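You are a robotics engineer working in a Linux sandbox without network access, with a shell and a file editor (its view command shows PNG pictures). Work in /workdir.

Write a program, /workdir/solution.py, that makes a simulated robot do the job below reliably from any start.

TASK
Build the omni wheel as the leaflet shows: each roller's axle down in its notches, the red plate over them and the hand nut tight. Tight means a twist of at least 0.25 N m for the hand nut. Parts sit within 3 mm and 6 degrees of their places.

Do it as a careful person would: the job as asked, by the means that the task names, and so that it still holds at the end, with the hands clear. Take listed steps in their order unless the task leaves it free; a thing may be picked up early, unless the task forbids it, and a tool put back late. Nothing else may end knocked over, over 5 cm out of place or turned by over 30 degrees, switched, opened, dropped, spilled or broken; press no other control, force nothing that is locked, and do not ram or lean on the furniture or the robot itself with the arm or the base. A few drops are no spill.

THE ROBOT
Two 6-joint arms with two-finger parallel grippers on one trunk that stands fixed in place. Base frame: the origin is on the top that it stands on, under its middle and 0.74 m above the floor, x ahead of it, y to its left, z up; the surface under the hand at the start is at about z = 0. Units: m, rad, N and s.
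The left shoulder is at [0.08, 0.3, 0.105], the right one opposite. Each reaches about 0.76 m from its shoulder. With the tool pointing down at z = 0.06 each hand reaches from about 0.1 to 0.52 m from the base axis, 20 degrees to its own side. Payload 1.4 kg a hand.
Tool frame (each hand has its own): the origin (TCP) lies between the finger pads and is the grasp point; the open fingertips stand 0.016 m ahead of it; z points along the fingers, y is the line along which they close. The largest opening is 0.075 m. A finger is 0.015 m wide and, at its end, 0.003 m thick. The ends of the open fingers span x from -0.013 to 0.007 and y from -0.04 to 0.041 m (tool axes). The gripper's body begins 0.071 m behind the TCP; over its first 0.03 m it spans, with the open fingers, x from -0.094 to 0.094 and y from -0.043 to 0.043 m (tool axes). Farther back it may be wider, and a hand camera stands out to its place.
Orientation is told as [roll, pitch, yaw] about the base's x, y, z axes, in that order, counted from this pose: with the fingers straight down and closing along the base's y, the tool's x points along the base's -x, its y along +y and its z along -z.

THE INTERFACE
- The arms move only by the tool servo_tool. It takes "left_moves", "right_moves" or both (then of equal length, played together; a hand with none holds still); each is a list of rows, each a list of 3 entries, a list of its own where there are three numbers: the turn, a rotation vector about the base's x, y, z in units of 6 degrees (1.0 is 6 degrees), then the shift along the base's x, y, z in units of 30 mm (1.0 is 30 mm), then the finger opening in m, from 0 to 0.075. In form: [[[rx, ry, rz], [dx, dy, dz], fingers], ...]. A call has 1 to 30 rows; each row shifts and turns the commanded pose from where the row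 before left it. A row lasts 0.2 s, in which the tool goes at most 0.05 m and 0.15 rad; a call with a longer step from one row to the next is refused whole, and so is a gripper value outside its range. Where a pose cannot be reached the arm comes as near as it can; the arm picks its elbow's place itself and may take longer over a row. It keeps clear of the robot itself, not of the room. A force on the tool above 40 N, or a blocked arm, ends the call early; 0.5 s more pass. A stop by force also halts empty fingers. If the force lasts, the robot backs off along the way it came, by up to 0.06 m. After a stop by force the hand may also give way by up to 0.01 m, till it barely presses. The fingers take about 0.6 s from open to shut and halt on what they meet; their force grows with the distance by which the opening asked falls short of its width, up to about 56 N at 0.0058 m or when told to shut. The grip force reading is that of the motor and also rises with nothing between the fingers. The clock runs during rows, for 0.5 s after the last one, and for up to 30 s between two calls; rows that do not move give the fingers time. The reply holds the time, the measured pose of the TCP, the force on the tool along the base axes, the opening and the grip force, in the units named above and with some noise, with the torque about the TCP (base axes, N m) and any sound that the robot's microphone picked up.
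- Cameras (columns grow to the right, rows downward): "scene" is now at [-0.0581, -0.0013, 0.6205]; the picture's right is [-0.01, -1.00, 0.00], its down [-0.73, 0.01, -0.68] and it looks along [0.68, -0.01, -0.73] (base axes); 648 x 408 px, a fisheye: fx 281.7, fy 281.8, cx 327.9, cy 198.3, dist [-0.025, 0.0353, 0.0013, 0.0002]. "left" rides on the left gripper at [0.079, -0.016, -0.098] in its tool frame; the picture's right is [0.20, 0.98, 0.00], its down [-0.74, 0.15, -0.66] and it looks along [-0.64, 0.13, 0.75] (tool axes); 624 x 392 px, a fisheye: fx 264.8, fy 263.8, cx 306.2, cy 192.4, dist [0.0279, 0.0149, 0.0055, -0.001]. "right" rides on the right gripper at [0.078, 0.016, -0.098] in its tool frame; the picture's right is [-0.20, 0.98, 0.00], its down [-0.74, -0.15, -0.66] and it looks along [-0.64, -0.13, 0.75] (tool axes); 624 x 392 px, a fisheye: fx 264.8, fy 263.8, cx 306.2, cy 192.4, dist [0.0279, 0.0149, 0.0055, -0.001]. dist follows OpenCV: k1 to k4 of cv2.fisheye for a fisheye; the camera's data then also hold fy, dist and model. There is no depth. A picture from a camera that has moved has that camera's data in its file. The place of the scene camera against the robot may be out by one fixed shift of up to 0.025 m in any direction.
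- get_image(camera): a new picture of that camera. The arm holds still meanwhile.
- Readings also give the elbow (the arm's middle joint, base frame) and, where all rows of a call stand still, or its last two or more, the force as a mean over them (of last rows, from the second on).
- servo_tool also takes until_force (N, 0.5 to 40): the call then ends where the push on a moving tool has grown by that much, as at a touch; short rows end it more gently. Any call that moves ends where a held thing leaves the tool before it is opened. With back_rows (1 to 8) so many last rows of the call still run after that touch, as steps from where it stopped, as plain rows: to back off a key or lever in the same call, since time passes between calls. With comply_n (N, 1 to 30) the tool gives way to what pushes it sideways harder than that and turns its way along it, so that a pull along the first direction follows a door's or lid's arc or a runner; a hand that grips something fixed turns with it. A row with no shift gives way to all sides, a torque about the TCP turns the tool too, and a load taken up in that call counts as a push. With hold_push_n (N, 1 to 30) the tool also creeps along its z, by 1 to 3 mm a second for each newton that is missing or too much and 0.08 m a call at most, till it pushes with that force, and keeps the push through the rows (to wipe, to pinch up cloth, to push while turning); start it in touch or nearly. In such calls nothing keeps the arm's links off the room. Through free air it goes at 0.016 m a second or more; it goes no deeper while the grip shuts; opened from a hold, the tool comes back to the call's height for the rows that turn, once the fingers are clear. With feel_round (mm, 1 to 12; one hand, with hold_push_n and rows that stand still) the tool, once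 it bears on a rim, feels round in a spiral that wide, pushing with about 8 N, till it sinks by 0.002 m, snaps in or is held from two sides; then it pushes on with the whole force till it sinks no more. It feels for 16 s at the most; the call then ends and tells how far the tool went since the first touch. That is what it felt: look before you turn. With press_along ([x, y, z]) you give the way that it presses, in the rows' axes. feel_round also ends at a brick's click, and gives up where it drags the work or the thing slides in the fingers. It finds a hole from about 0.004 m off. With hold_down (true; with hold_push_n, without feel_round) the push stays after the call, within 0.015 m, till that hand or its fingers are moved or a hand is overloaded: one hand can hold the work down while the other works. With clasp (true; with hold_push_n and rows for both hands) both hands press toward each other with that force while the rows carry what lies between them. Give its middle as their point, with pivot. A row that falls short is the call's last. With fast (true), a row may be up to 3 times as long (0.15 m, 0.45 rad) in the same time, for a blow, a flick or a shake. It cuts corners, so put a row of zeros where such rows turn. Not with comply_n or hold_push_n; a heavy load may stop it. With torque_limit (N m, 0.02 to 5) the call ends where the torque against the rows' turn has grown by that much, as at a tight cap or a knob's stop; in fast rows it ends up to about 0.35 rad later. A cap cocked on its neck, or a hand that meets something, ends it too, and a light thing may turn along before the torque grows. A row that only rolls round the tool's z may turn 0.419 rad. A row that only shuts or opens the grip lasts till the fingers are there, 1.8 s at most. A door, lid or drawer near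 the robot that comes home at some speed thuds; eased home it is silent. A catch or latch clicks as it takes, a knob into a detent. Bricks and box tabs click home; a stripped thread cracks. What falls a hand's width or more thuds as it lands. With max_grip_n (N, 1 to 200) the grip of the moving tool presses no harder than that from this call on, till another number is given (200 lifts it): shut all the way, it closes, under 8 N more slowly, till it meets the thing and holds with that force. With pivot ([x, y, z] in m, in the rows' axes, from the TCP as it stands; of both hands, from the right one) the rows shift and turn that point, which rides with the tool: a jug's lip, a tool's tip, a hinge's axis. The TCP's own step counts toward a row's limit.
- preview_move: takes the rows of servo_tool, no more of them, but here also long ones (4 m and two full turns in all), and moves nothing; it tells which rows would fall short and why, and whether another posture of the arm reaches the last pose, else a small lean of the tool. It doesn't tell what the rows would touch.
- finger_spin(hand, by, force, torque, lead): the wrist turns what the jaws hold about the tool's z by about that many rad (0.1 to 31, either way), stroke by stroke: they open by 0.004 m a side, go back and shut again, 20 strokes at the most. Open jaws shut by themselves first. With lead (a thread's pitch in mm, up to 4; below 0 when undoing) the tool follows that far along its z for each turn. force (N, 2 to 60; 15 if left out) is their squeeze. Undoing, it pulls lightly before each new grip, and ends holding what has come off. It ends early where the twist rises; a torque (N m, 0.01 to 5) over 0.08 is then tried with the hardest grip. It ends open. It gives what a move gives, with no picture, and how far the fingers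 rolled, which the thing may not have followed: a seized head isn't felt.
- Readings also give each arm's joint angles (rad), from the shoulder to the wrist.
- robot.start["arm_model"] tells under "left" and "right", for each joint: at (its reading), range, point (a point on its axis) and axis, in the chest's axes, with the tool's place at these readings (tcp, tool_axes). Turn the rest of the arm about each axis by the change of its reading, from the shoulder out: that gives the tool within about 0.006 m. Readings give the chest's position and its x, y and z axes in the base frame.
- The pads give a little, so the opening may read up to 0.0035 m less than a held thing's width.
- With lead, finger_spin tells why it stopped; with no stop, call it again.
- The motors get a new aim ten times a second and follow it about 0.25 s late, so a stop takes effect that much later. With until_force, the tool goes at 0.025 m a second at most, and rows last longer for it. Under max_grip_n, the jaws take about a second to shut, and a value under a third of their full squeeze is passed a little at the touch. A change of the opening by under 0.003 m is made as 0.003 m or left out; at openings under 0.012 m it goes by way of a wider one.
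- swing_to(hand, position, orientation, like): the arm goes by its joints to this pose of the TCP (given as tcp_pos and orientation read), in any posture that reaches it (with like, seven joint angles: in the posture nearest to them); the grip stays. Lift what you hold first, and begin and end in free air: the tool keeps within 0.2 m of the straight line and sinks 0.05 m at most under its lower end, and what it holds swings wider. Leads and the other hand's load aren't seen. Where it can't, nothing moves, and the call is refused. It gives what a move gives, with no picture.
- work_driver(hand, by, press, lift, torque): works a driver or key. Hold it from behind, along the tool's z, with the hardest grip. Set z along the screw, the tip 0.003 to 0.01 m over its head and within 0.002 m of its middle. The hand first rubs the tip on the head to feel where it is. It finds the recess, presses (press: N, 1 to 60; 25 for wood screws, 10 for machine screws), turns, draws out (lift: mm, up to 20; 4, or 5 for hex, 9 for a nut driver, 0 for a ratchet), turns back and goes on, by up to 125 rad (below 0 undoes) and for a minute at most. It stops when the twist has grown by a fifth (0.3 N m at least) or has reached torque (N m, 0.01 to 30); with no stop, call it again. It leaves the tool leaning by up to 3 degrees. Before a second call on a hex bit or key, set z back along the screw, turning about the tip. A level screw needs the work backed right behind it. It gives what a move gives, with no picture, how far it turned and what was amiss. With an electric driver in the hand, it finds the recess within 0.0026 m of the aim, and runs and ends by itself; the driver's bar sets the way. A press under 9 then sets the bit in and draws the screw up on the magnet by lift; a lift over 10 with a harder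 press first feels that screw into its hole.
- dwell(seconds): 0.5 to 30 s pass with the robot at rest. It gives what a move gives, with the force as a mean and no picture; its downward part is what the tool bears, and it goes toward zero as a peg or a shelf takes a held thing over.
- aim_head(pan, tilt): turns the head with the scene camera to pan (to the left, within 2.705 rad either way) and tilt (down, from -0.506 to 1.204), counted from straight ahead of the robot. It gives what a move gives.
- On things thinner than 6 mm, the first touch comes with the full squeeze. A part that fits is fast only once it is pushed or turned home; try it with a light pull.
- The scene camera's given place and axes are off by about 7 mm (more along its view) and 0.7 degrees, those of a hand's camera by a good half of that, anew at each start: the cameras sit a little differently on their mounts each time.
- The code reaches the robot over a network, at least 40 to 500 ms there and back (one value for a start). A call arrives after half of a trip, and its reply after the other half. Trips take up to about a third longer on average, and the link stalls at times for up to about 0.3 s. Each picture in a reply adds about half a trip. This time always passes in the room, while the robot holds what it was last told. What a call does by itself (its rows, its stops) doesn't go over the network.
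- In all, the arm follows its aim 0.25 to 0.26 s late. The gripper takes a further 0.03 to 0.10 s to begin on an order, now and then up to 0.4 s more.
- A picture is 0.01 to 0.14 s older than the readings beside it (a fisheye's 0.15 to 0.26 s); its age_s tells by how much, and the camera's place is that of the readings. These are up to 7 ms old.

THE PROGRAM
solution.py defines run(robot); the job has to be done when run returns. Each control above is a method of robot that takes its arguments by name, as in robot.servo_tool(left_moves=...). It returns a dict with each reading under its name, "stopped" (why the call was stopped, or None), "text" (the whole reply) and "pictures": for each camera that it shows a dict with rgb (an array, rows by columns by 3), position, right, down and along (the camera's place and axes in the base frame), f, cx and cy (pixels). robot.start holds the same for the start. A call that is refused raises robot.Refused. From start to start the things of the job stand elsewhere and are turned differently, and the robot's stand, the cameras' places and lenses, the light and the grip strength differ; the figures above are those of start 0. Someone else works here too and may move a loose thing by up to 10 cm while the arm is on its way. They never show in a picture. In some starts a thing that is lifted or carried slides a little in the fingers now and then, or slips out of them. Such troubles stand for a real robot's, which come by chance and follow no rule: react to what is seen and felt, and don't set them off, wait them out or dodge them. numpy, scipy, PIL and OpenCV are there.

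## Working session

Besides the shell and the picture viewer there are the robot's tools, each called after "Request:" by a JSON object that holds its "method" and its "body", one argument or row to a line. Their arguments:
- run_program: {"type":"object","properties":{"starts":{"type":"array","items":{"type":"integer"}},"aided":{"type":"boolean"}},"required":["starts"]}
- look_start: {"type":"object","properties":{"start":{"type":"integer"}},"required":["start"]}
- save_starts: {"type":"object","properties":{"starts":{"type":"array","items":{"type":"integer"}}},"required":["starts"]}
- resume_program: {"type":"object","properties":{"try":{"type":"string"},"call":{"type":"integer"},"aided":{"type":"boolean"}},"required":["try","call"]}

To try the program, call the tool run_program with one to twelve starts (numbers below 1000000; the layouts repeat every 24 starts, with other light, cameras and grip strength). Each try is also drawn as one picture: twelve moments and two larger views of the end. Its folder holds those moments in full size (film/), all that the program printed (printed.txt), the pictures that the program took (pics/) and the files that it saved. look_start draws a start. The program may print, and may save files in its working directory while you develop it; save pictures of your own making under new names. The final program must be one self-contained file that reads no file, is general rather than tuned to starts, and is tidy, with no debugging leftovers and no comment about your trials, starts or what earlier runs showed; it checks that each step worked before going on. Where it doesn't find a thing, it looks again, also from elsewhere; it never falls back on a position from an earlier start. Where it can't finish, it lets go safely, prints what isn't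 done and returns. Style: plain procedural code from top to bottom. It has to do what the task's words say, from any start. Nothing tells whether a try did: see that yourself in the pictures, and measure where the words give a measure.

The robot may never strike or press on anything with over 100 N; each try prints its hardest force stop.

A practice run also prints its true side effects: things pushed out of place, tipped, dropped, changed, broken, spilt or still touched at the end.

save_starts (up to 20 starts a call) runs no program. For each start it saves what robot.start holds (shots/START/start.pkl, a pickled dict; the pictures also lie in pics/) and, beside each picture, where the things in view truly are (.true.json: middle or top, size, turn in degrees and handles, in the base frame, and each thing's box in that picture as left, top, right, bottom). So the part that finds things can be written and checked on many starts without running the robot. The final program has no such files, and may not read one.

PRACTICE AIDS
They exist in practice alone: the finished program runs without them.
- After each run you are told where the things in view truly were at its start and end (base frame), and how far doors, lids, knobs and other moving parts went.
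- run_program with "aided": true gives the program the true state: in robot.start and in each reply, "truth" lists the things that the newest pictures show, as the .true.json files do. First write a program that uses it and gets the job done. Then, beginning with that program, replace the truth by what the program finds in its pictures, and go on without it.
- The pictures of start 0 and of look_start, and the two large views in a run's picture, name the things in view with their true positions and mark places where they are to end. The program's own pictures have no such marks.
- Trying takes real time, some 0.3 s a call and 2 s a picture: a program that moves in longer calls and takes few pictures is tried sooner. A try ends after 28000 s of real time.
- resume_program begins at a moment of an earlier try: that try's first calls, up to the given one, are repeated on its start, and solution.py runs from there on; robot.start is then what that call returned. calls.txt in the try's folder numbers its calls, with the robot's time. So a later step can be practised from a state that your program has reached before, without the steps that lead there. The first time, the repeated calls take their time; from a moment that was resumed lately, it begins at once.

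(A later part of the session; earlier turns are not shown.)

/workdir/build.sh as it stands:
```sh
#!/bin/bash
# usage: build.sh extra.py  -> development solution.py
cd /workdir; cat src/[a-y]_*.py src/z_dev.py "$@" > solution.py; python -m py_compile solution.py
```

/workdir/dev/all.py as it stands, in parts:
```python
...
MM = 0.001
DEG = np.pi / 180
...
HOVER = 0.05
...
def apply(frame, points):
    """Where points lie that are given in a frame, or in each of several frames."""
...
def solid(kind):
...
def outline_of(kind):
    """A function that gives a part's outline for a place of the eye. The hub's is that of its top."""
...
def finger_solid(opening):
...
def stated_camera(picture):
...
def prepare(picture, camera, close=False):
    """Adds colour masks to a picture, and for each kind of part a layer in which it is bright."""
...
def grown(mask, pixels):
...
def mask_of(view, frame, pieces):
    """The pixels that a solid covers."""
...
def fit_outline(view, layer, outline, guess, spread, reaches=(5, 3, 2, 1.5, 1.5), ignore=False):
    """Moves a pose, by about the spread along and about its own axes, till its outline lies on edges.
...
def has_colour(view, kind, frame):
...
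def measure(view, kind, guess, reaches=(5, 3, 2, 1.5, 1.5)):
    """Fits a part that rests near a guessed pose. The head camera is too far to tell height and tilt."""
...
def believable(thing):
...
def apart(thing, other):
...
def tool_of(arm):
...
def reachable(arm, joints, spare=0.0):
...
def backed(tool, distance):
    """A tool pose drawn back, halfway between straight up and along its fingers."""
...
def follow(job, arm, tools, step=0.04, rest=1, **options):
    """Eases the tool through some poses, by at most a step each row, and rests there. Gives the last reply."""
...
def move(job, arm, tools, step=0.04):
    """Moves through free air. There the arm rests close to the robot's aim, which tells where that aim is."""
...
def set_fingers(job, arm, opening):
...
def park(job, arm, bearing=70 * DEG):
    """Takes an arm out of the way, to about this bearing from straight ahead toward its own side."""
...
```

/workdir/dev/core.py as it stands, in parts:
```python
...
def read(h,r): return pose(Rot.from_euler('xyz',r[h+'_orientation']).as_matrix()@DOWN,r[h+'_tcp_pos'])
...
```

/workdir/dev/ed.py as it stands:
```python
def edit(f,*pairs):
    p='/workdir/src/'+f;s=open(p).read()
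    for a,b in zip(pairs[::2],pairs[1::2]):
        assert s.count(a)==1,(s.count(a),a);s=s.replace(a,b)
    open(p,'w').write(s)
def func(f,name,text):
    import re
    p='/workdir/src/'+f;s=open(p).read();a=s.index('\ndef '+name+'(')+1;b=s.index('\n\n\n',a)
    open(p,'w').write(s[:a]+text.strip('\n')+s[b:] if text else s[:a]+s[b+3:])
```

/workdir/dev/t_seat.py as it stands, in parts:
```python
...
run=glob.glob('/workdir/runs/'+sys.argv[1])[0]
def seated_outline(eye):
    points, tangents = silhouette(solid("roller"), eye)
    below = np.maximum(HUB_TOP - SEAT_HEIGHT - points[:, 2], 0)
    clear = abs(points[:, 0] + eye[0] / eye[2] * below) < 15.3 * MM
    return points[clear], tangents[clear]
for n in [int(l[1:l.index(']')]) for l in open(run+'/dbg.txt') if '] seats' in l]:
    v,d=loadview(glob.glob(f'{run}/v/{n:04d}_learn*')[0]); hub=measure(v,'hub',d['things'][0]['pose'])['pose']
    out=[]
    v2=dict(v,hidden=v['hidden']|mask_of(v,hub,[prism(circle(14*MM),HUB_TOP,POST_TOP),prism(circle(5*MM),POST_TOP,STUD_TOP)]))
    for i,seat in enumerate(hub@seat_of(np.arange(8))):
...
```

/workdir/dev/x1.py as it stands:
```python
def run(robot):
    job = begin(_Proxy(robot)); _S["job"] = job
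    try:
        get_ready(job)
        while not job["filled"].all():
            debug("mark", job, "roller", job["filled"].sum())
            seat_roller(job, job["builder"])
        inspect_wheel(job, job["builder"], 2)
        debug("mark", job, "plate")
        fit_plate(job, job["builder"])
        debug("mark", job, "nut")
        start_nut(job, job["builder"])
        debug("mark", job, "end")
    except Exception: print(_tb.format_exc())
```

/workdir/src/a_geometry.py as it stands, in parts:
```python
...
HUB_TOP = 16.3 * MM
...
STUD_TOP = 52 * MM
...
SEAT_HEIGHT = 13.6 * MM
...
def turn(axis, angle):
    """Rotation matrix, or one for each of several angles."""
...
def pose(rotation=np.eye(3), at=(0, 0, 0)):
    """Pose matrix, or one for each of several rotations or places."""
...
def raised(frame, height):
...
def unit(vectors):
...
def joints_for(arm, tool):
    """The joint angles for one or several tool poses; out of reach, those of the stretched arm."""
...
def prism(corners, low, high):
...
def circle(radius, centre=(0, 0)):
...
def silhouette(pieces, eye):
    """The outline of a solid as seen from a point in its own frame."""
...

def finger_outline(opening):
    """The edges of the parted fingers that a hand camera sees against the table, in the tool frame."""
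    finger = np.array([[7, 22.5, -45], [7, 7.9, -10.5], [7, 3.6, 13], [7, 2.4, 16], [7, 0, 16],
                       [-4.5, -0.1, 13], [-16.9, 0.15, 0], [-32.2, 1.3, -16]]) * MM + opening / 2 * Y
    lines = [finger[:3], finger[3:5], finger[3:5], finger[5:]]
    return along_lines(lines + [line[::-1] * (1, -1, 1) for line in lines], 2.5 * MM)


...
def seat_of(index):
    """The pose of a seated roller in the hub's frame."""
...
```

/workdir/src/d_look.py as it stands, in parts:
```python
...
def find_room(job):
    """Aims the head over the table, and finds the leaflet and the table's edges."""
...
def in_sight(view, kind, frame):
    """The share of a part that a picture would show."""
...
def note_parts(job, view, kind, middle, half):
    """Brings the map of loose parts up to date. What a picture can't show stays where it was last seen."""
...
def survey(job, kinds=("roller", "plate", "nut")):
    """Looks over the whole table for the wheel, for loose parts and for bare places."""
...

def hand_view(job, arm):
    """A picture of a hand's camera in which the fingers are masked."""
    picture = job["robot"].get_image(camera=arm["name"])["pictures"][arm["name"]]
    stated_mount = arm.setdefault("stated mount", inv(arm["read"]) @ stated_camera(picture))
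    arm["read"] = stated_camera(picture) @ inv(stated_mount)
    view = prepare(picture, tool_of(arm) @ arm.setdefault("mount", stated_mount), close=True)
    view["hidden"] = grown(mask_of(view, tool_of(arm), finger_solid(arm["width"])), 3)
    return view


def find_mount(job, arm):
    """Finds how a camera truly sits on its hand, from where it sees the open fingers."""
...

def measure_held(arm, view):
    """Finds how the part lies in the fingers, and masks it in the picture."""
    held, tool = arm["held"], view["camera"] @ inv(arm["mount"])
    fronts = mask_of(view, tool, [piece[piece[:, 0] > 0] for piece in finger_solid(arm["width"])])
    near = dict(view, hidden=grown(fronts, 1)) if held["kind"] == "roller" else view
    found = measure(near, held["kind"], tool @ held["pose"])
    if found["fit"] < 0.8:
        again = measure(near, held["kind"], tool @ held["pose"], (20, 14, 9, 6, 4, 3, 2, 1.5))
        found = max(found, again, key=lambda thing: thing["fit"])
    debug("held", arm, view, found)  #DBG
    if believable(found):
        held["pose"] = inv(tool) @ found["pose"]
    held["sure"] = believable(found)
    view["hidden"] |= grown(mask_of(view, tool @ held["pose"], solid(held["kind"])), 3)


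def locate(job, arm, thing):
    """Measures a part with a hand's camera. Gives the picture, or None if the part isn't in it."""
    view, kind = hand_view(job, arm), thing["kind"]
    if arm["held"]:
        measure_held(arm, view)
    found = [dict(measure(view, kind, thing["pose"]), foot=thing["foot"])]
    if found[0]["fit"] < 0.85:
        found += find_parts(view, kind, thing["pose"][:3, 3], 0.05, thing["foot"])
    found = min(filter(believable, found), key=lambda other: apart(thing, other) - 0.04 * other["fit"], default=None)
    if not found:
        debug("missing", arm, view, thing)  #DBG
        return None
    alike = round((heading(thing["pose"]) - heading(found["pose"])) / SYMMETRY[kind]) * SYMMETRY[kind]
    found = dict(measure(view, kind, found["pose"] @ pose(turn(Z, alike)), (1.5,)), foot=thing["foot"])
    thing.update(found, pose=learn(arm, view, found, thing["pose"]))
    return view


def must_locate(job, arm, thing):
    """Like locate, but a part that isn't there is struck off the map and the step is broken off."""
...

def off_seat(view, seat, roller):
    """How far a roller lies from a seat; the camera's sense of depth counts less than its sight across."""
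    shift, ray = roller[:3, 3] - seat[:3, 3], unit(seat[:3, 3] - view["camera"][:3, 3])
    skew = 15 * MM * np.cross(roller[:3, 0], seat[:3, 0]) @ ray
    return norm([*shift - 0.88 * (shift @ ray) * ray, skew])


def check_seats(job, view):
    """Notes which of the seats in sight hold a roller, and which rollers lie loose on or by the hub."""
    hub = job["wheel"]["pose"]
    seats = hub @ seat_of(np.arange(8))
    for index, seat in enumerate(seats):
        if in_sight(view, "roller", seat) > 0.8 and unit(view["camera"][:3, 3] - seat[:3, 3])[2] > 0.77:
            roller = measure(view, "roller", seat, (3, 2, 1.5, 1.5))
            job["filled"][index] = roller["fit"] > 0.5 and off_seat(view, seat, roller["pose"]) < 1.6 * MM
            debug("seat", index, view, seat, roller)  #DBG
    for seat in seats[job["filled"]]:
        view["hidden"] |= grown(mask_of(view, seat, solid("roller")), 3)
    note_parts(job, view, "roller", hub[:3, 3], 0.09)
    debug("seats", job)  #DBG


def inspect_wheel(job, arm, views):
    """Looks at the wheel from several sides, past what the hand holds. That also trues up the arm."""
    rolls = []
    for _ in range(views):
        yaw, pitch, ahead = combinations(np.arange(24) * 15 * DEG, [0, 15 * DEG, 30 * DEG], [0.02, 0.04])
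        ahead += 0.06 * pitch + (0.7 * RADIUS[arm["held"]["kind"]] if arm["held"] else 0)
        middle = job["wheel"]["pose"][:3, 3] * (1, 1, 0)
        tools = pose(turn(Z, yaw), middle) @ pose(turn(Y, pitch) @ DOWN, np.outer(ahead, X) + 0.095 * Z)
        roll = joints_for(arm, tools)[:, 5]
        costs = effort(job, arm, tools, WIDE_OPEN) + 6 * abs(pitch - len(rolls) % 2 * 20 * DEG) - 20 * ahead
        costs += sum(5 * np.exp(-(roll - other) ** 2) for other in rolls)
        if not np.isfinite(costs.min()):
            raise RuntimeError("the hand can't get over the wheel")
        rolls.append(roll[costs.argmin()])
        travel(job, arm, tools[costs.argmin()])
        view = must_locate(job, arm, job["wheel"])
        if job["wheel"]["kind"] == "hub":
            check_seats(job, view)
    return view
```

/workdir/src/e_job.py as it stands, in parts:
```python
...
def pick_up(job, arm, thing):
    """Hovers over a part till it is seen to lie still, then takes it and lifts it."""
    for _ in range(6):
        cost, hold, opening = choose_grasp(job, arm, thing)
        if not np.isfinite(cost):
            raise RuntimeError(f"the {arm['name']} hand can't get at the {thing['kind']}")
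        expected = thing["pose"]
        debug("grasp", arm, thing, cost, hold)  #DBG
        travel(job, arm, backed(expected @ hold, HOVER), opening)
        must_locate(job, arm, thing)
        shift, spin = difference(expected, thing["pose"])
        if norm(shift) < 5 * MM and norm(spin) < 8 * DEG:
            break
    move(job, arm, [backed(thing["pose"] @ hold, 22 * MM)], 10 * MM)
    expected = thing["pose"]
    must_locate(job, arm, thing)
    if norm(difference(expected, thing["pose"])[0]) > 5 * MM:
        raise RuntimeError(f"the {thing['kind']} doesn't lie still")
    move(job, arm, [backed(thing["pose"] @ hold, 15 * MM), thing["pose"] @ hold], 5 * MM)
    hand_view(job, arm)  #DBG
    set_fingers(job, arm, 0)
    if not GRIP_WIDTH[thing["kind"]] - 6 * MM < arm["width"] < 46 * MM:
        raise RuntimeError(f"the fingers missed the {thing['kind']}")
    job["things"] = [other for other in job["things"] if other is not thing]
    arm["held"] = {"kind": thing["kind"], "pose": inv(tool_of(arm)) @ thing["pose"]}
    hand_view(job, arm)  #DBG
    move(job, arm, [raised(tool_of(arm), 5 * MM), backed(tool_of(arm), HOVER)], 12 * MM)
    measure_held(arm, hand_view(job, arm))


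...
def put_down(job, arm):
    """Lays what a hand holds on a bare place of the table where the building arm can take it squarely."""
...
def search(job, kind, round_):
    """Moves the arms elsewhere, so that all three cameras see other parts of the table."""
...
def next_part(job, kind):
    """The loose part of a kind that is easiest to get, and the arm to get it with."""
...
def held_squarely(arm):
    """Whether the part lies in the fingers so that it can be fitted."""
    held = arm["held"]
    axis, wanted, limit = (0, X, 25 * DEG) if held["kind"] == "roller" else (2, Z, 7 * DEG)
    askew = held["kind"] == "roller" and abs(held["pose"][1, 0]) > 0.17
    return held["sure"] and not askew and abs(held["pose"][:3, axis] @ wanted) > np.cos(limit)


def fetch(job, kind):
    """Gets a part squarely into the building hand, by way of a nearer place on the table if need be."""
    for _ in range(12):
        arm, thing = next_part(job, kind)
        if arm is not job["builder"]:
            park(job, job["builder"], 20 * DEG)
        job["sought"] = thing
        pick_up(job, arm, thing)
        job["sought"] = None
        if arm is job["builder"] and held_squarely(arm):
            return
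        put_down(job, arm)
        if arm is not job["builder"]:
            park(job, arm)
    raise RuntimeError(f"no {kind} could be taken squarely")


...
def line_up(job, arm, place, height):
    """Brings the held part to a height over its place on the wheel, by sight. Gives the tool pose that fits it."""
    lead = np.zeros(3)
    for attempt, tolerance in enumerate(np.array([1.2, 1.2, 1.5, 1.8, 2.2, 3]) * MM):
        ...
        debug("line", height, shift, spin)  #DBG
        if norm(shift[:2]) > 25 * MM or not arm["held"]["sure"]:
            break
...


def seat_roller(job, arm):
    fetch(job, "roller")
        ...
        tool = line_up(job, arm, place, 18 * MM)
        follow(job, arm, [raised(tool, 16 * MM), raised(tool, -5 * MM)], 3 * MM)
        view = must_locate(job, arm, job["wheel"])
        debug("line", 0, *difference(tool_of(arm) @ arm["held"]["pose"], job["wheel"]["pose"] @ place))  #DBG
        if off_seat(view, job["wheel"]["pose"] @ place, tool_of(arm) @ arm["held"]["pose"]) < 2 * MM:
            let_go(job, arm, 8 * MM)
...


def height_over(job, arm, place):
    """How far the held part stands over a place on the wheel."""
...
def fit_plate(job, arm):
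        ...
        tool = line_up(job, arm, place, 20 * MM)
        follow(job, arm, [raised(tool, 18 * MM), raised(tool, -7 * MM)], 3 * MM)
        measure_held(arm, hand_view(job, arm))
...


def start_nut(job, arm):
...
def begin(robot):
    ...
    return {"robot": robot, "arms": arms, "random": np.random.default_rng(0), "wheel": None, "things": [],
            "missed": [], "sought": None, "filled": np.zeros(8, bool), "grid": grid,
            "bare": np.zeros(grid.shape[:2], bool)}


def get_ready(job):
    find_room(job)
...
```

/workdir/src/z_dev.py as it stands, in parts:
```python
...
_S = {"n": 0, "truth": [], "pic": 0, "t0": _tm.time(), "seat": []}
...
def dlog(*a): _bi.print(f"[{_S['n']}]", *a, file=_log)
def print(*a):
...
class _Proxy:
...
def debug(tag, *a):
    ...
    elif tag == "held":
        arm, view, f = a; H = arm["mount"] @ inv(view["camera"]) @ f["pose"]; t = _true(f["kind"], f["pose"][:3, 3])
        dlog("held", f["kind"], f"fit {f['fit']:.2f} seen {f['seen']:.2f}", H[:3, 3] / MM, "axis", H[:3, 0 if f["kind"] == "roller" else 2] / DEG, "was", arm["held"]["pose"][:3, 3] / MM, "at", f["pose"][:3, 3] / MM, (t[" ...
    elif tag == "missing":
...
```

View /workdir/dev/m.png

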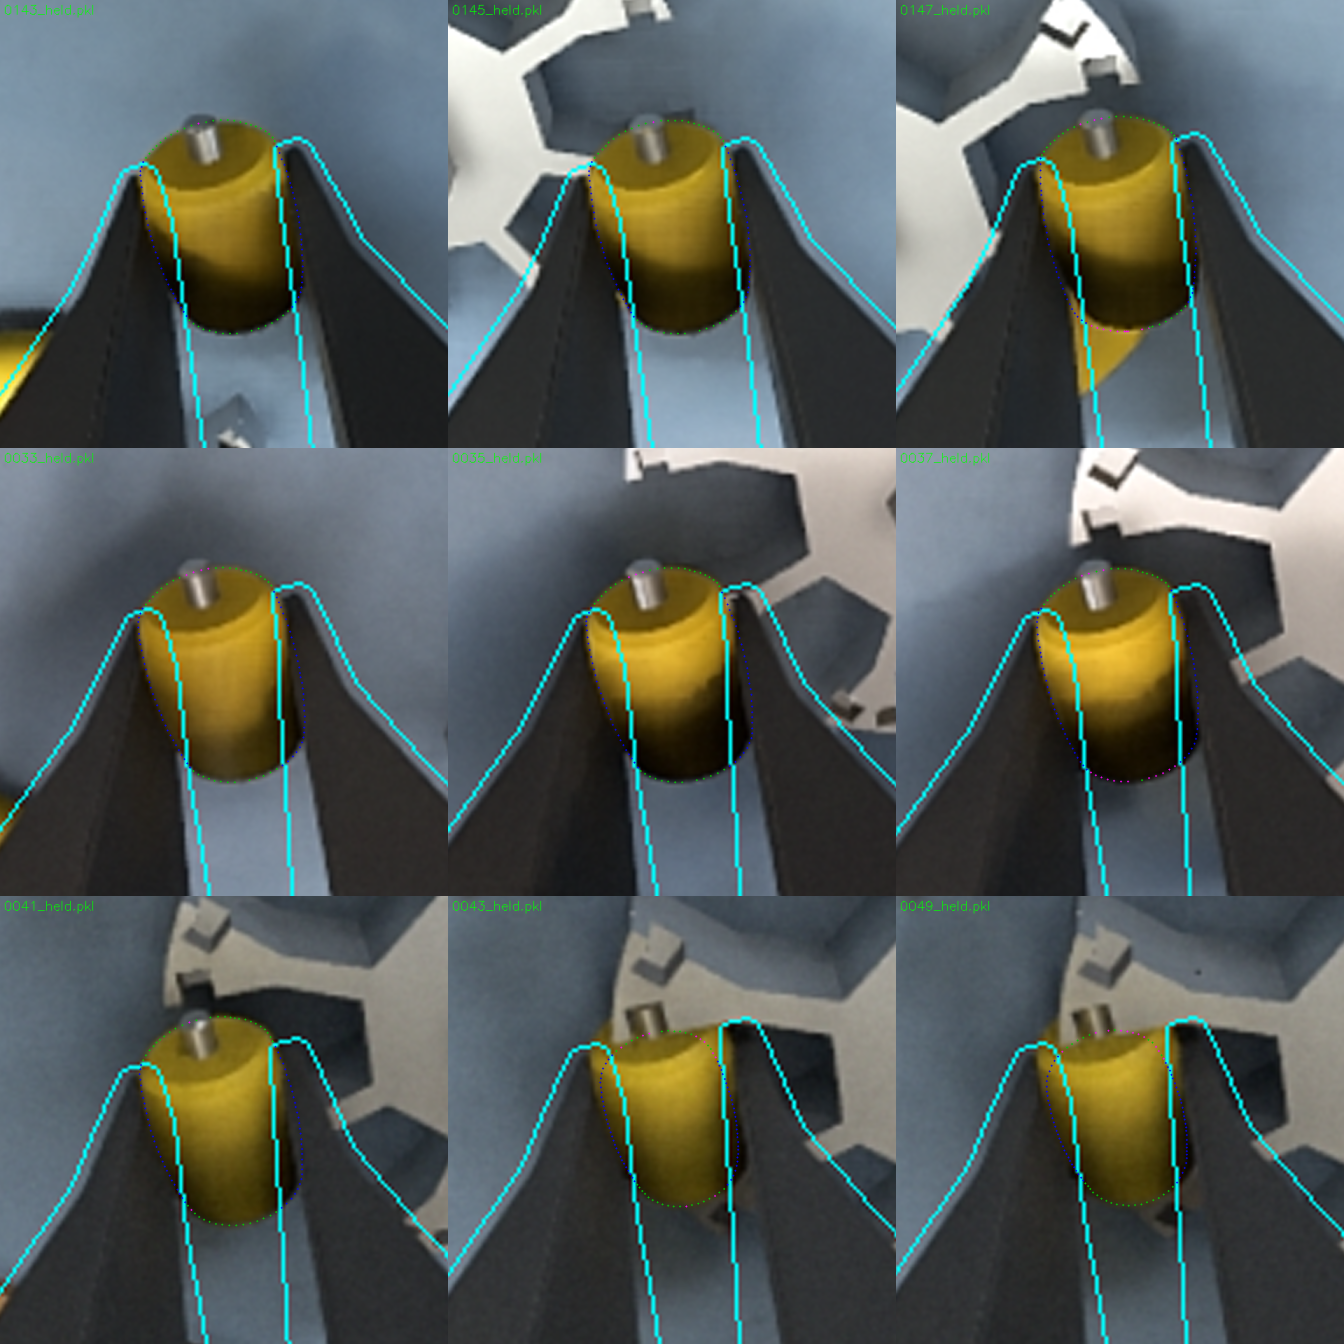

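```bash
cd /workdir/dev && cat > e1.py <<'EOF'
from ed import *
func('d_look.py','hand_view','''
def hand_view(job, arm):
    """A picture of a hand's camera in which the fingers and what they hold are masked."""
    picture = job["robot"].get_image(camera=arm["name"])["pictures"][arm["name"]]
    stated_mount = arm.setdefault("stated mount", inv(arm["read"]) @ stated_camera(picture))
    arm["read"] = stated_camera(picture) @ inv(stated_mount)
    view = prepare(picture, tool_of(arm) @ arm.setdefault("mount", stated_mount), close=True)
    load = [apply(arm["held"]["pose"], piece) for piece in solid(arm["held"]["kind"])] if arm["held"] else []
    view["hidden"] = grown(mask_of(view, tool_of(arm), finger_solid(arm["width"]) + load), 3)
    return view
''')
func('d_look.py','measure_held','''
def measure_held(arm, view):
    """Finds how the part lies in the fingers. Tells whether the picture leaves no doubt about that."""
    held, tool = arm["held"], view["camera"] @ inv(arm["mount"])
    kind, before, fingers = held["kind"], tool @ held["pose"], finger_solid(arm["width"])
    if kind == "roller":
        fingers = [piece[piece[:, 0] > 0] for piece in fingers]
    view = dict(view, hidden=grown(mask_of(view, tool, fingers), 1 if kind == "roller" else 3))
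    unmoved = fit_outline(view, kind, outline_of(kind), before, [0.1 * MM] * 3 + [0.1 * DEG] * 3, (1.5,))
    found = measure(view, kind, before)
    if found["fit"] < 0.8 and unmoved["fit"] < 0.4:
        found = max(found, measure(view, kind, before, (20, 14, 9, 6, 4, 3, 2, 1.5)), key=lambda thing: thing["fit"])
    debug("held", arm, view, found, unmoved)  #DBG
    if believable(found) and (found["fit"] > 0.8 or unmoved["fit"] < 0.4):
        held["pose"] = inv(tool) @ found["pose"]
    return believable(found) or unmoved["fit"] >= 0.4
''')
edit('d_look.py','''    if arm["held"]:
        measure_held(arm, view)
    found = [dict(''','''    found = [dict(''')
edit('e_job.py','''backed(tool_of(arm), HOVER)], 12 * MM)
    measure_held(arm, hand_view(job, arm))
''','''backed(tool_of(arm), HOVER)], 12 * MM)
''','''return held["sure"] and not askew''','return not askew',
'''        if arm is job["builder"] and held_squarely(arm):''','''        if measure_held(arm, hand_view(job, arm)) and arm is job["builder"] and held_squarely(arm):''',
'''        must_locate(job, arm, job["wheel"])
        goal = ''','''        if not measure_held(arm, must_locate(job, arm, job["wheel"])) or not held_squarely(arm):
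            break
        goal = ''',' or not arm["held"]["sure"]:',':')
edit('z_dev.py','arm, view, f = a; H =','arm, view, f, u = a; H =','''dlog("held", f["kind"], f"fit {f['fit']:.2f} seen''','''dlog("held", f["kind"], f"fit {f['fit']:.2f}/{u['fit']:.2f} seen''')
EOF
python e1.py; sed -i 's/except Exception: print(_tb.format_exc())/except RuntimeError as e: print(e)\n    except Exception: print(_tb.format_exc())/' x1.py; cd ..; ./build.sh dev/x1.py
```

```text
(no output)
```

Request:
{"method": "run_program", "body": {
  "starts": [21,13,18],
  "aided": true
}}

```text
start 21: the program ran to its end; ended at 333 s after 163 calls; force stops 0; side effects: omni roller is still touched; picture: runs/013_start21/film.png
truly, at the start (base frame, m): omni wheel hub middle [0.272, -0.078, 0.026], turned 113.0 degrees; rubber roller middle [0.183, 0.246, 0.012], turned -50.0 degrees; rubber roller middle [0.254, 0.226, 0.012], turned 125.0 degrees; rubber roller middle [0.395, 0.154, 0.012], turned -140.0 degrees; rubber roller middle [0.135, 0.032, 0.012], turned 178.0 degrees; rubber roller middle [0.102, -0.111, 0.012], turned 84.0 degrees; rubber roller middle [0.258, -0.22, 0.012], turned 7.0 degrees; rubber roller middle [0.435, -0.323, 0.012], turned 144.0 degrees; rubber roller middle [0.047, -0.11, 0.012], turned 52.0 degrees; clamp plate middle [0.258, -0.548, 0.009], turned -108.0 degrees; hand nut middle [0.323, 0.265, 0.009], turned -149.0 degrees; roller rack middle [0.254, -0.315, 0.004], turned -90.0 degrees; roller rack middle [0.254, 0.115, 0.004], turned -90.0 degrees; leaflet middle [0.574, -0.014, 0.133], turned -103.0 degrees
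truly, at the end (base frame, m): omni wheel hub middle [0.272, -0.079, 0.026], turned 113.0 degrees; rubber roller middle [0.183, 0.246, 0.012], turned -50.0 degrees; rubber roller middle [0.254, 0.226, 0.012], turned 125.0 degrees; rubber roller middle [0.395, 0.154, 0.012], turned -140.0 degrees; rubber roller middle [0.294, -0.025, 0.014], turned 158.0 degrees; rubber roller middle [0.218, -0.057, 0.014], turned 68.0 degrees; rubber roller middle [0.251, -0.132, 0.014], turned -22.0 degrees; rubber roller middle [0.25, -0.026, 0.014], turned -157.0 degrees; rubber roller middle [0.326, -0.103, 0.034], turned 67.0 degrees; clamp plate middle [0.258, -0.548, 0.009], turned -108.0 degrees; hand nut middle [0.323, 0.265, 0.009], turned -149.0 degrees; roller rack middle [0.254, -0.315, 0.004], turned -90.0 degrees; roller rack middle [0.254, 0.115, 0.004], turned -90.0 degrees; leaflet middle [0.574, -0.014, 0.133], turned -103.0 degrees
[163] the roller doesn't go down into its notches

start 13: the program ran to its end; ended at 237 s after 138 calls; force stops 0; side effects: omni roller is still touched; picture: runs/013_start13/film.png
truly, at the start (base frame, m): omni wheel hub middle [0.188, -0.052, 0.026], turned 31.0 degrees; rubber roller middle [0.438, 0.279, 0.012], turned -174.0 degrees; rubber roller middle [0.35, 0.048, 0.012], turned -6.0 degrees; rubber roller middle [0.27, 0.434, 0.012], turned 167.0 degrees; rubber roller middle [0.056, 0.09, 0.012], turned 126.0 degrees; rubber roller middle [0.228, -0.32, 0.012], turned 120.0 degrees; rubber roller middle [0.365, -0.122, 0.012], turned 91.0 degrees; rubber roller middle [0.331, -0.059, 0.012], turned 130.0 degrees; rubber roller middle [0.395, -0.286, 0.012], turned 105.0 degrees; clamp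 plate middle [0.364, -0.422, 0.009], turned 73.0 degrees; hand nut middle [0.445, 0.408, 0.009], turned 129.0 degrees; roller rack middle [0.342, 0.18, 0.004], turned -111.0 degrees; roller rack middle [0.254, -0.215, 0.004], turned -90.0 degrees; leaflet middle [0.567, -0.005, 0.133], turned -83.0 degrees
truly, at the end (base frame, m): omni wheel hub middle [0.186, -0.052, 0.026], turned 31.0 degrees; rubber roller middle [0.438, 0.279, 0.012], turned -174.0 degrees; rubber roller middle [0.199, 0.005, 0.036], turned -14.0 degrees; rubber roller middle [0.27, 0.434, 0.012], turned 167.0 degrees; rubber roller middle [0.056, 0.09, 0.012], turned 126.0 degrees; rubber roller middle [0.172, -0.108, 0.014], turned 166.0 degrees; rubber roller middle [0.242, -0.066, 0.014], turned 75.0 degrees; rubber roller middle [0.236, -0.023, 0.014], turned 121.0 degrees; rubber roller middle [0.216, -0.102, 0.014], turned -148.0 degrees; clamp plate middle [0.364, -0.422, 0.009], turned 73.0 degrees; hand nut middle [0.445, 0.408, 0.009], turned 129.0 degrees; roller rack middle [0.342, 0.18, 0.004], turned -111.0 degrees; roller rack middle [0.254, -0.215, 0.004], turned -90.0 degrees; leaflet middle [0.567, -0.005, 0.133], turned -83.0 degrees
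[138] the roller could not be lined up with its place

start 18: the program ran to its end; ended at 494 s after 250 calls; force stops 0; side effects: none; picture: runs/013_start18/film.png
truly, at the start (base frame, m): omni wheel hub middle [0.332, -0.197, 0.026], turned -46.0 degrees; rubber roller middle [0.089, 0.041, 0.012], turned 172.0 degrees; rubber roller middle [0.368, -0.085, 0.012], turned -149.0 degrees; rubber roller middle [0.201, 0.152, 0.012], turned -39.0 degrees; rubber roller middle [0.402, -0.273, 0.012], turned -38.0 degrees; rubber roller middle [0.224, -0.244, 0.012], turned 87.0 degrees; rubber roller middle [0.625, -0.319, 0.012], turned -117.0 degrees; rubber roller middle [0.253, -0.32, 0.012], turned -122.0 degrees; rubber roller middle [0.326, -0.425, 0.012], turned -130.0 degrees; clamp plate middle [0.726, -0.392, 0.009], turned 39.0 degrees; hand nut middle [0.281, 0.054, 0.009], turned 50.0 degrees; roller rack middle [0.473, -0.326, 0.004], turned -45.0 degrees; leaflet middle [0.615, -0.03, 0.133], turned -56.0 degrees; roller rack middle [0.169, -0.022, 0.004], turned -45.0 degrees
truly, at the end (base frame, m): omni wheel hub middle [0.332, -0.198, 0.026], turned -47.0 degrees; rubber roller middle [0.289, -0.238, 0.014], turned 133.0 degrees; rubber roller middle [0.333, -0.14, 0.014], turned 178.0 degrees; rubber roller middle [0.371, -0.24, 0.014], turned -137.0 degrees; rubber roller middle [0.329, -0.257, 0.014], turned -2.0 degrees; rubber roller middle [0.273, -0.196, 0.014], turned 88.0 degrees; rubber roller middle [0.374, -0.158, 0.014], turned -47.0 degrees; rubber roller middle [0.292, -0.156, 0.014], turned -137.0 degrees; rubber roller middle [0.39, -0.201, 0.014], turned -92.0 degrees; clamp plate middle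 [0.726, -0.392, 0.009], turned 39.0 degrees; hand nut middle [0.281, 0.054, 0.009], turned 50.0 degrees
[250] no loose roller is to be found within reach
```

```bash
cd /workdir; for s in 21 13; do echo == $s; grep -v "^ \|lag\|Trace" runs/013_start$s/dbg.txt | tail -n 17 | cut -c1-170; done; grep seats runs/013_start18/dbg.txt | tail -n 8; grep -h "line 0" runs/013*/dbg.txt
```

```text
== 21
[154] line 18.0 [-1.5  0.8 -2.5] [-0.5  0.2 -0. ]
[155]   > servo r 4 [ 0.3  1.2 -0. ]  t 314.3 [320.2 -97.4  45.8] F [-1.1, -1.4, -1.6] Tz 0.02 w 0.0225 
[156] learn hub fit 0.99 seen 0.73 sur 0 miss [-0.1  0.1 -0.1  0.1  0.1 -0. ] err [-1.   0.6  0.1  2.  -0.1  2.7] at [265.7 -84.4  -0.    0.    0.   21.6] ([0.272, -0.079
[156] held roller fit 0.98/1.00 seen 0.63 [-1.9 -0.1 10.8] axis [-57.3   1.2  -1.8] was [-2.  -0.2 11. ] at [ 319.1 -108.5   32.6] ([0.326, -0.102, 0.035], 67.0, 12)
[156] line 18.0 [-0.9  0.7  1.1] [-0.3 -0.6 -0. ]
[157]   > servo r 16 [  0.2   0.3 -23.5]  t 319.4 [321.6 -95.5  30.3] F [1.9, 1.9, 3.3] Tz 0.01 w 0.0225 
[158] learn hub fit 0.98 seen 0.70 sur 2 miss [ 0.7  0.2 -0.5  0.  -0.2 -0.2] err [-1.   0.6  0.1  2.1 -0.1  2.6] at [265.6 -84.5  -0.    0.    0.   21.5] ([0.272, -0.079
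[158] line 0.0 [0.9 0.5 3.9] [-0.2  0.1  0.2]
[159]   > servo r 11 [ 0.5  0.1 22.8]  t 323.4 [320.2 -97.3  40.3] F [-0.5, -0.8, -0.8] Tz -0.01 w 0.0225 
[160] learn hub fit 0.97 seen 0.70 sur 2 miss [-0.8 -0.1  0.7 -0.1  0.  -0.1] err [-1.   0.6  0.1  2.  -0.1  2.7] at [265.5 -84.5  -0.    0.   -0.   21.5] ([0.272, -0.079
[160] held roller fit 0.98/0.98 seen 0.63 [-1.9 -0.1 10.9] axis [-57.2   1.5  -1.8] was [-1.9 -0.1 10.8] at [ 318.7 -108.3   26.9] ([0.326, -0.102, 0.029], 67.0, 12)
[160] line 18.0 [-0.1  0.6 -5.1] [-0.2 -0.6  0.5]
[161]   > servo r 16 [ -0.5  -1.3 -21.9]  t 328.6 [320.5 -97.9  36.6] F [1.2, 2.5, 7.9] Tz 0.01 w 0.0225 
[162] learn hub fit 0.97 seen 0.69 sur 5 miss [ 0.9 -0.2 -1.2  0.1 -0.2 -0.1] err [-1.   0.5  0.1  2.2 -0.   2.6] at [265.4 -84.4  -0.    0.   -0.   21.5] ([0.272, -0.079
[162] line 0.0 [-1.7  0.2 10.5] [-0.5  0.2  0.1]
[163]   > servo r 11 [ 0.6 -0.4 22.4]  t 332.6 [320.3 -98.8  45.2] F [-1.3, -0.9, -1.0] Tz -0.02 w 0.0225 
[163] ## the roller doesn't go down into its notches
== 13
[124] grasp right roller [353.   48.4  12.   -0.    0.   -4.8] 1.0 [ -0.   0. -10.]
[125]   > servo r 12 [130.8 156.3   1.3]  t 220.0 [338.7  55.1  72.7] F [-2.0, -3.3, -1.1] Tz 0.01 w 0.0374 
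[126] learn roller fit 0.96 seen 1.00 sur 3626 miss [ 0.5 -5.6 -3.7 -0.3 -2.9 -0. ] err [ 0.2  0.3 -0.5  0.5 -2.3  1.2] at [352.   45.1  11.1  -0.   -0.9  -6.7] ([0.35, 0
[127]   > servo r 8 [  1.8  -5.1 -31. ]  t 222.8 [340.1  50.3  38.7] F [-3.8, -3.8, -0.9] Tz 0.0 w 0.0374 
[128] learn roller fit 0.96 seen 1.00 sur 3 miss [ 1.9 -1.  -0.3  0.4 -4.4 -0.4] err [ 0.4  0.4 -0.5  0.5 -2.3  1.3] at [352.   44.7  10.9  -0.1  -2.1  -6.7] ([0.35, 0.04
[129]   > servo r 10 [  3.2  -1.2 -21.6]  t 225.8 [345.4  49.9  23.4] F [0.8, 0.9, 0.6] Tz -0.01 w 0.0374 
[131]   > servo r 2 [0. 0. 0.]  t 227.4 [345.   48.7  20.3] F [-1.2, 0.1, -0.2] Tz -0.03 w 0.0223 
[133]   > servo r 10 [-6.   0.2 50.5]  t 230.4 [339.1  47.1  64.4] F [-0.3, -1.3, -1.4] Tz -0.02 w 0.0227 
[134] held roller fit 0.75/0.72 seen 0.62 [-1.9 -0.2  9.5] axis [-56.9   0.8   7. ] was [-2.5  0.2  9. ] at [345.5  42.7  54.5] ([0.346, 0.045, 0.056], -7.0, 10)
[135]   > servo r 10 [-147.8  -46.3    2.9]  t 233.4 [192.7   2.1  72. ] F [1.9, 2.2, 1.1] Tz 0.02 w 0.0223 
[136] learn hub fit 0.99 seen 0.74 sur 5727 miss [ 1.6  3.3  0.9 -0.3 -0.1 -0. ] err [ 0.2  0.4 -0.3  0.3 -2.1  1.2] at [184.4 -53.7   0.   -0.   -0.   30.8] ([0.186, -0.
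[136] held roller fit 0.70/0.60 seen 0.60 [-2.7 -0.4 10.6] axis [-56.7   0.3   8.2] was [-2.5  0.2  9. ] at [200.8  -2.8  61. ] ([0.201, 0.0, 0.064], -14.0, 9)
[136] line 18.0 [ 8.4  4.1 30. ] [-0.3 -0.1 -0.3]
[137]   > servo r 10 [ -1.    4.  -31.3]  t 236.5 [191.3   7.5  43.8] F [0.9, 0.5, 1.7] Tz 0.0 w 0.0223 
[138] learn hub fit 0.97 seen 0.66 sur 0 miss [ 0.1 -0.2 -0.3  0.   0.  -0. ] err [ 0.2  0.3 -0.3  0.4 -2.1  1.2] at [184.5 -53.8   0.   -0.   -0.   30.8] ([0.186, -0.052
[138] held roller fit 0.50/0.36 seen 0.59 [-1.6 -0.7  8.7] axis [-56.8  -4.9   6. ] was [-2.5  0.2  9. ] at [198.    2.7  34.5] ([0.199, 0.005, 0.036], -14.0, 9)
[138] ## the roller could not be lined up with its place
[41] seats [0 0 0 0 0 0 1 0] 2:- 3:- 4:- 5:- 6:0.78/0.7
[64] seats [0 0 0 1 0 0 1 0] 3:0.83/0.4 4:- 5:- 6:0.76/0.8
[87] seats [0 0 0 1 1 0 1 0] 4:0.83/0.6 5:- 6:0.83/0.7
[118] seats [1 0 0 1 1 0 1 0] 0:0.79/0.8 4:0.78/0.9 5:- 6:0.97/1.1 7:-
[141] seats [1 0 0 1 1 0 1 1] 4:0.82/0.7 5:- 6:0.86/0.6 7:0.80/0.6
[166] seats [1 0 0 1 1 1 1 1] 2:- 3:0.97/0.9 4:1.00/0.7 5:0.80/0.7
[191] seats [1 1 0 1 1 0 0 1] 1:0.82/1.0 2:- 3:0.99/1.2 4:0.80/0.7 5:0.83/3.0 6:0.93/1.7
[212] seats [1 1 1 1 1 1 0 1] 2:0.84/0.8 3:1.00/0.7 4:0.86/0.7 5:0.78/1.1
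[43] line 0.0 [ 0.8  0.8 -0.6] [-0.4 -0.   0.3]
[65] line 0.0 [ 0.6 -0.8  2.6] [0.1 0.1 0.1]
[69] line 0.0 [ 0.9 -0.1 -1.8] [-0.   0.2  0.7]
[96] line 0.0 [ 0.5  0.1 -0.7] [-0.1  0.5  0. ]
[119] line 0.0 [ 0.2 -0.  -0.4] [-0.2  0.3  0.2]
[37] line 0.0 [ 1.2  0.1 -1.1] [-0.4  0.5  0.5]
[60] line 0.0 [-0.   0.1  0.8] [-0.1  0.1 -0. ]
[83] line 0.0 [ 0.3  0.3 -1.1] [-0.1  0.4  0.1]
[110] line 0.0 [-0.7  2.1  5.2] [-0.2 -0.2  0.1]
[114] line 0.0 [ 0.4  0.3 -1.3] [-0.1  0.3  0.5]
[137] line 0.0 [ 2.   0.4 -1.9] [-0.   0.8  0.3]
[162] line 0.0 [ 1.1 -0.2 -0.8] [ 0.4 -0.   0.2]
[187] line 0.0 [ 0.1 -0.3  0.7] [0.1 0.5 0.3]
[208] line 0.0 [ 0.7  0.5 -1.8] [ 0.1  0.4 -0.1]
[40] line 0.0 [ 0.7 -0.2 -1. ] [ 0.3  0.2 -0.1]
[65] line 0.0 [-0.  -0.8  3.1] [-0.2  0.3  0.1]
[88] line 0.0 [ 0.9 -0.1 -1.2] [ 0.3  0.1 -0.3]
[111] line 0.0 [ 0.3  0.2 -0.6] [-0.1  0.1  0.1]
[150] line 0.0 [0.7 1.7 5. ] [-0.5  0.3 -0.2]
[158] line 0.0 [0.9 0.5 3.9] [-0.2  0.1  0.2]
[162] line 0.0 [-1.7  0.2 10.5] [-0.5  0.2  0.1]
```

```bash
cd /workdir/dev; python t_seat.py 013_start18 | tail -n 14; python show.py 013_start13 70 134_h 138_h; cp m.png m1.png; python show.py 013_start18 110 191_l; python -c "
import cv2,numpy as np
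cv2.imwrite('m.png',cv2.resize(np.hstack([cv2.imread(f)[:639] for f in ('m1.png','m.png')]),None,fx=.7,fy=.7,interpolation=cv2.INTER_AREA))"
```

```text
191
   1: 22° 0.82/1.0 [-2.1 -0.5 -6.5] | 1.00/0.9 [-1.2 -0.3 -4.8]
   3: 15° 0.99/1.2 [ 2.4  0.9 -6.8] | 1.00/0.8 [ 1.4  0.8 -5. ]
   4: 27° 0.80/0.7 [ 2.3 -1.2 -4.2] | 1.00/0.8 [ 2.8 -1.4 -5. ]
   5: 36° 0.83/3.0 [  7.9 -10.2 -15.3] | 0.92/1.8 [ 4.8 -6.7 -9.9]
   6: 39° 0.93/1.7 [ 0.7 -8.5 -9.5] | 0.91/1.6 [ 0.6 -7.9 -8.9]
212
   1: 41° 0.67/0.9 [-1.7 -1.4 -3.6] | 0.91/1.1 [-4.5 -3.1 -6.6]
   2: 30° 0.84/0.8 [-1.1 -0.1 -3.2] | 0.99/0.8 [-1.3 -0.1 -3.3]
   3: 20° 1.00/0.7 [-0.1  2.  -4.4] | 1.00/0.7 [-0.1  1.9 -4.2]
   4: 27° 0.86/0.7 [ 2.3  0.6 -4. ] | 1.00/0.7 [ 2.1  0.5 -3.7]
   5: 38° 0.78/1.1 [ 4.9 -2.4 -6.4] | 1.00/1.3 [ 5.8 -2.6 -7.1]
   6: 45° 0.71/1.6 [ 4.9 -7.7 -8.4] | 0.92/1.1 [ 2.6 -4.7 -5.2]
   7: 48° 0.90/1.5 [ 0.6 -9.2 -8.5] | 0.96/1.4 [ 0.5 -8.3 -7.8]
```

View /workdir/dev/m.png

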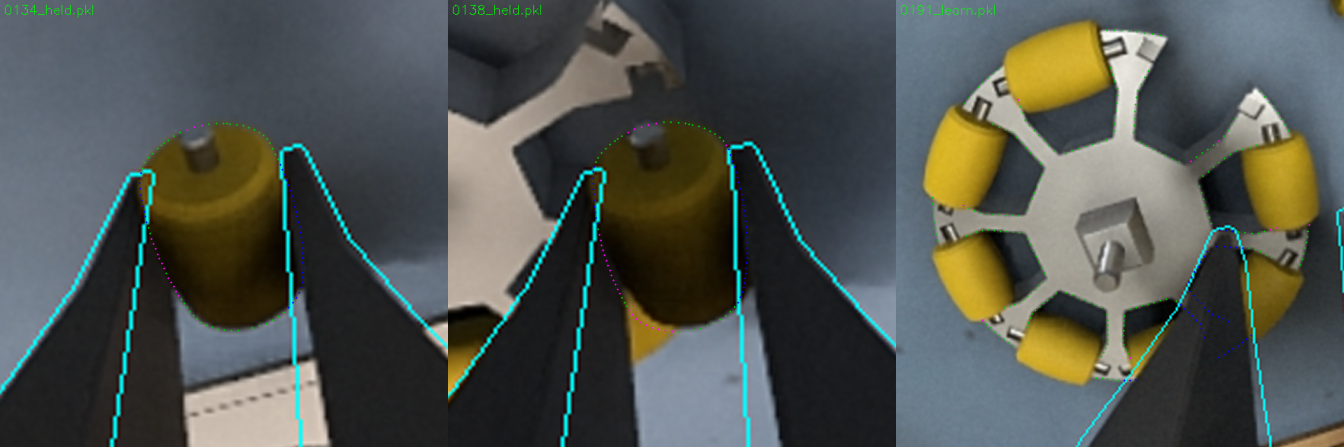

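```bash
cd /workdir/dev && cat > e1.py <<'EOF'
from ed import *
func('d_look.py','measure_held','''
def measure_held(arm, view):
    """Finds how the part lies in the fingers. Tells whether the picture leaves no doubt about that."""
    held, tool = arm["held"], view["camera"] @ inv(arm["mount"])
    kind, before, fingers = held["kind"], tool @ held["pose"], finger_solid(arm["width"])
    view = dict(view, hidden=grown(mask_of(view, tool, fingers), 3))
    unmoved = fit_outline(view, kind, outline_of(kind), before, [0.1 * MM] * 3 + [0.1 * DEG] * 3, (1.5,))
    if kind == "roller":
        view["hidden"] = grown(mask_of(view, tool, [piece[piece[:, 0] > 0] for piece in fingers]), 1)
    found = measure(view, kind, before)
    if found["fit"] < 0.8 and unmoved["fit"] < 0.35:
        found = max(found, measure(view, kind, before, (20, 14, 9, 6, 4, 3, 2, 1.5)), key=lambda thing: thing["fit"])
    debug("held", arm, view, found, unmoved)  #DBG
    if believable(found) and (found["fit"] > 0.72 or unmoved["fit"] < 0.35):
        held["pose"] = inv(tool) @ found["pose"]
    return believable(found) or unmoved["fit"] >= 0.35
''')
func('d_look.py','off_seat','''
def off_seat(view, seat, roller):
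    """How far a roller lies from a seat, across the line of sight."""
    ray = unit(seat[:3, 3] - view["camera"][:3, 3])
    return norm([*np.cross(roller[:3, 3] - seat[:3, 3], ray), 15 * MM * np.cross(roller[:3, 0], seat[:3, 0]) @ ray])
''')
func('d_look.py','check_seats','''
def check_seats(job, view):
    """Notes which of the seats in sight hold a roller, and which rollers lie loose on or by the hub."""
    hub, askew = job["wheel"]["pose"], []
    seats = hub @ seat_of(np.arange(8))
    view = dict(view, hidden=view["hidden"] | mask_of(view, hub, [prism(circle(6 * MM), HUB_TOP, STUD_TOP)]))
    for index, seat in enumerate(seats):
        if in_sight(view, "roller", seat) > 0.8 and unit(view["camera"][:3, 3] - seat[:3, 3])[2] > 0.77:
            spread = [8 * MM] * 3 + [4 * DEG, 4 * DEG, 20 * DEG]
            roller = fit_outline(view, "roller", seated_outline, seat, spread, (3, 2, 1.5, 1.5))
            there = roller["fit"] > 0.5 and has_colour(view, "roller", seat)
            job["filled"][index] = there and off_seat(view, seat, roller["pose"]) < 1.5 * MM
            job["things"] = [thing for thing in job["things"] if apart(thing, {"pose": seat}) > 12 * MM]
            if there and not job["filled"][index]:
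                askew.append(dict(roller, kind="roller", pose=seat, foot=3 * MM))
            debug("seat", index, view, seat, dict(roller, fit=roller["fit"] * there))  #DBG
    for seat in [*seats[job["filled"]], *(roller["pose"] for roller in askew)]:
        view["hidden"] |= grown(mask_of(view, seat, solid("roller")), 3)
    note_parts(job, view, "roller", hub[:3, 3], 0.09)
    job["things"] += askew
    debug("seats", job)  #DBG
''')
edit('a_geometry.py','''def finger_outline(opening):''','''def seated_outline(eye):
    """A roller's outline without what the spokes beside its seat hide."""
    points, tangents = silhouette(solid("roller"), eye)
    below = np.maximum(HUB_TOP - SEAT_HEIGHT - points[:, 2], 0)
    clear = abs(points[:, 0] + below * eye[0] / eye[2]) < 15.3 * MM
    return points[clear], tangents[clear]


def finger_outline(opening):''')
edit('e_job.py','''        if not measure_held(arm, must_locate(job, arm, job["wheel"])) or not held_squarely(arm):
            break
        goal = ''','''        measure_held(arm, must_locate(job, arm, job["wheel"]))
        goal = ''','norm(shift[:2]) > 25 * MM:','norm(shift[:2]) > 25 * MM or not held_squarely(arm):',
'def seat_roller(job, arm):','''def ease_down(job, arm, tool, first, last):
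    """Lowers the tool from one height over a pose to another in small circles, so that the part finds its way in."""
    radii = np.interp(np.arange(20), [0, 1, 17, 19], [0, 2.5 * MM, 2 * MM, 0])
    shifts = turn(Z, np.arange(20) * 72 * DEG) @ X * radii[:, None] + np.outer(np.linspace(first, last, 20), Z)
    follow(job, arm, pose(at=shifts) @ tool, 3.7 * MM)


def seat_roller(job, arm):''',
'follow(job, arm, [raised(tool, 16 * MM), raised(tool, -5 * MM)], 3 * MM)','ease_down(job, arm, tool, 12 * MM, -5 * MM)',
'follow(job, arm, [raised(tool, 18 * MM), raised(tool, -7 * MM)], 3 * MM)','ease_down(job, arm, tool, 12 * MM, -7 * MM)',
'''        if off_seat(view, job["wheel"]["pose"] @ place, tool_of(arm) @ arm["held"]["pose"]) < 2 * MM:''',
'''        offset = off_seat(view, job["wheel"]["pose"] @ place, tool_of(arm) @ arm["held"]["pose"])
        if offset < 1.8 * MM and height_over(job, arm, place) < 5 * MM:''',
'''    for _ in range(12):
        arm, thing = next_part(job, kind)
''','''    if job["builder"]["held"]:
        if job["builder"]["held"]["kind"] == kind and held_squarely(job["builder"]) and job["setbacks"] % 2:
            return
        put_down(job, job["builder"])
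    for _ in range(12):
        arm, thing = next_part(job, kind)
''','''"""Hovers over a part till it is seen to lie still, then takes it and lifts it."""''','''"""Comes over a part by sight, takes it and lifts it."""''',
'''f"the {thing['kind']} doesn't lie still"''','''f"the {thing['kind']} has moved"''','''"missed": [],''','''"missed": [], "setbacks": 0,''')
s=open('/workdir/src/e_job.py').read()
s=s[:s.index('def get_ready(job):')]+'''def find_wheel(job, views):
    """Finds the wheel, gives it to the nearer arm to build, and looks it over."""
    for round_ in range(6):
        survey(job)
        if job["wheel"]:
            nearer = min(job["arms"], key=lambda arm: norm(arm["base"] - job["wheel"]["pose"][:3, 3]))
            builder = job.setdefault("builder", nearer)
            park(job, next(arm for arm in job["arms"] if arm is not builder))
            try:
                inspect_wheel(job, builder, views)
                return
            except RuntimeError as trouble:
                print("Looking again:", trouble)
        search(job, "hub", round_)
    raise RuntimeError("the wheel is not to be found within reach")


def free_hands(job):
    """After a setback: opens fingers that hold nothing, raises both hands and empties the helping one."""
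    for arm in job["arms"]:
        if arm["held"] and arm["width"] < 4 * MM:
            arm["held"] = None
        if not arm["held"] and arm["opening"] == 0:
            set_fingers(job, arm, arm["width"] + 14 * MM)
        tool = tool_of(arm)
        ways = [raised(tool, min(20 * MM, 0.09 - tool[2, 3])), backed(tool, 0.11 - tool[2, 3])]
        if tool[2, 3] < 0.085:
            move(job, arm, [way for way in ways if reachable(arm, joints_for(arm, way))], 12 * MM)
        if arm["held"] and arm is not job["builder"]:
            put_down(job, arm)


'''
open('/workdir/src/e_job.py','w').write(s)
EOF
python e1.py; cat > x1.py <<'EOF'
def run(robot):
    job = begin(_Proxy(robot)); _S["job"] = job
    try:
        find_room(job)
        survey(job)
        for arm in job["arms"]:
            find_mount(job, arm)
        while job["setbacks"] < 6:
            try:
                free_hands(job)
                find_wheel(job, 2 if job["setbacks"] else 4)
                while not job["filled"].all():
                    debug("mark", job, "roller", job["filled"].sum())
                    seat_roller(job, job["builder"])
                    if job["filled"].all():
                        inspect_wheel(job, job["builder"], 2)
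                if job["wheel"]["kind"] == "hub":
                    debug("mark", job, "plate")
                    fit_plate(job, job["builder"])
                debug("mark", job, "nut")
                start_nut(job, job["builder"])
                debug("mark", job, "end")
                return
            except (RuntimeError, robot.Refused) as trouble:
                print("Setback:", trouble)
                job["setbacks"] += 1
                job["missed"] += [job.pop("sought")] if job.get("sought") else []
    except Exception: print(_tb.format_exc())
EOF
cd ..; ./build.sh dev/x1.py
```

```text
(no output)
```

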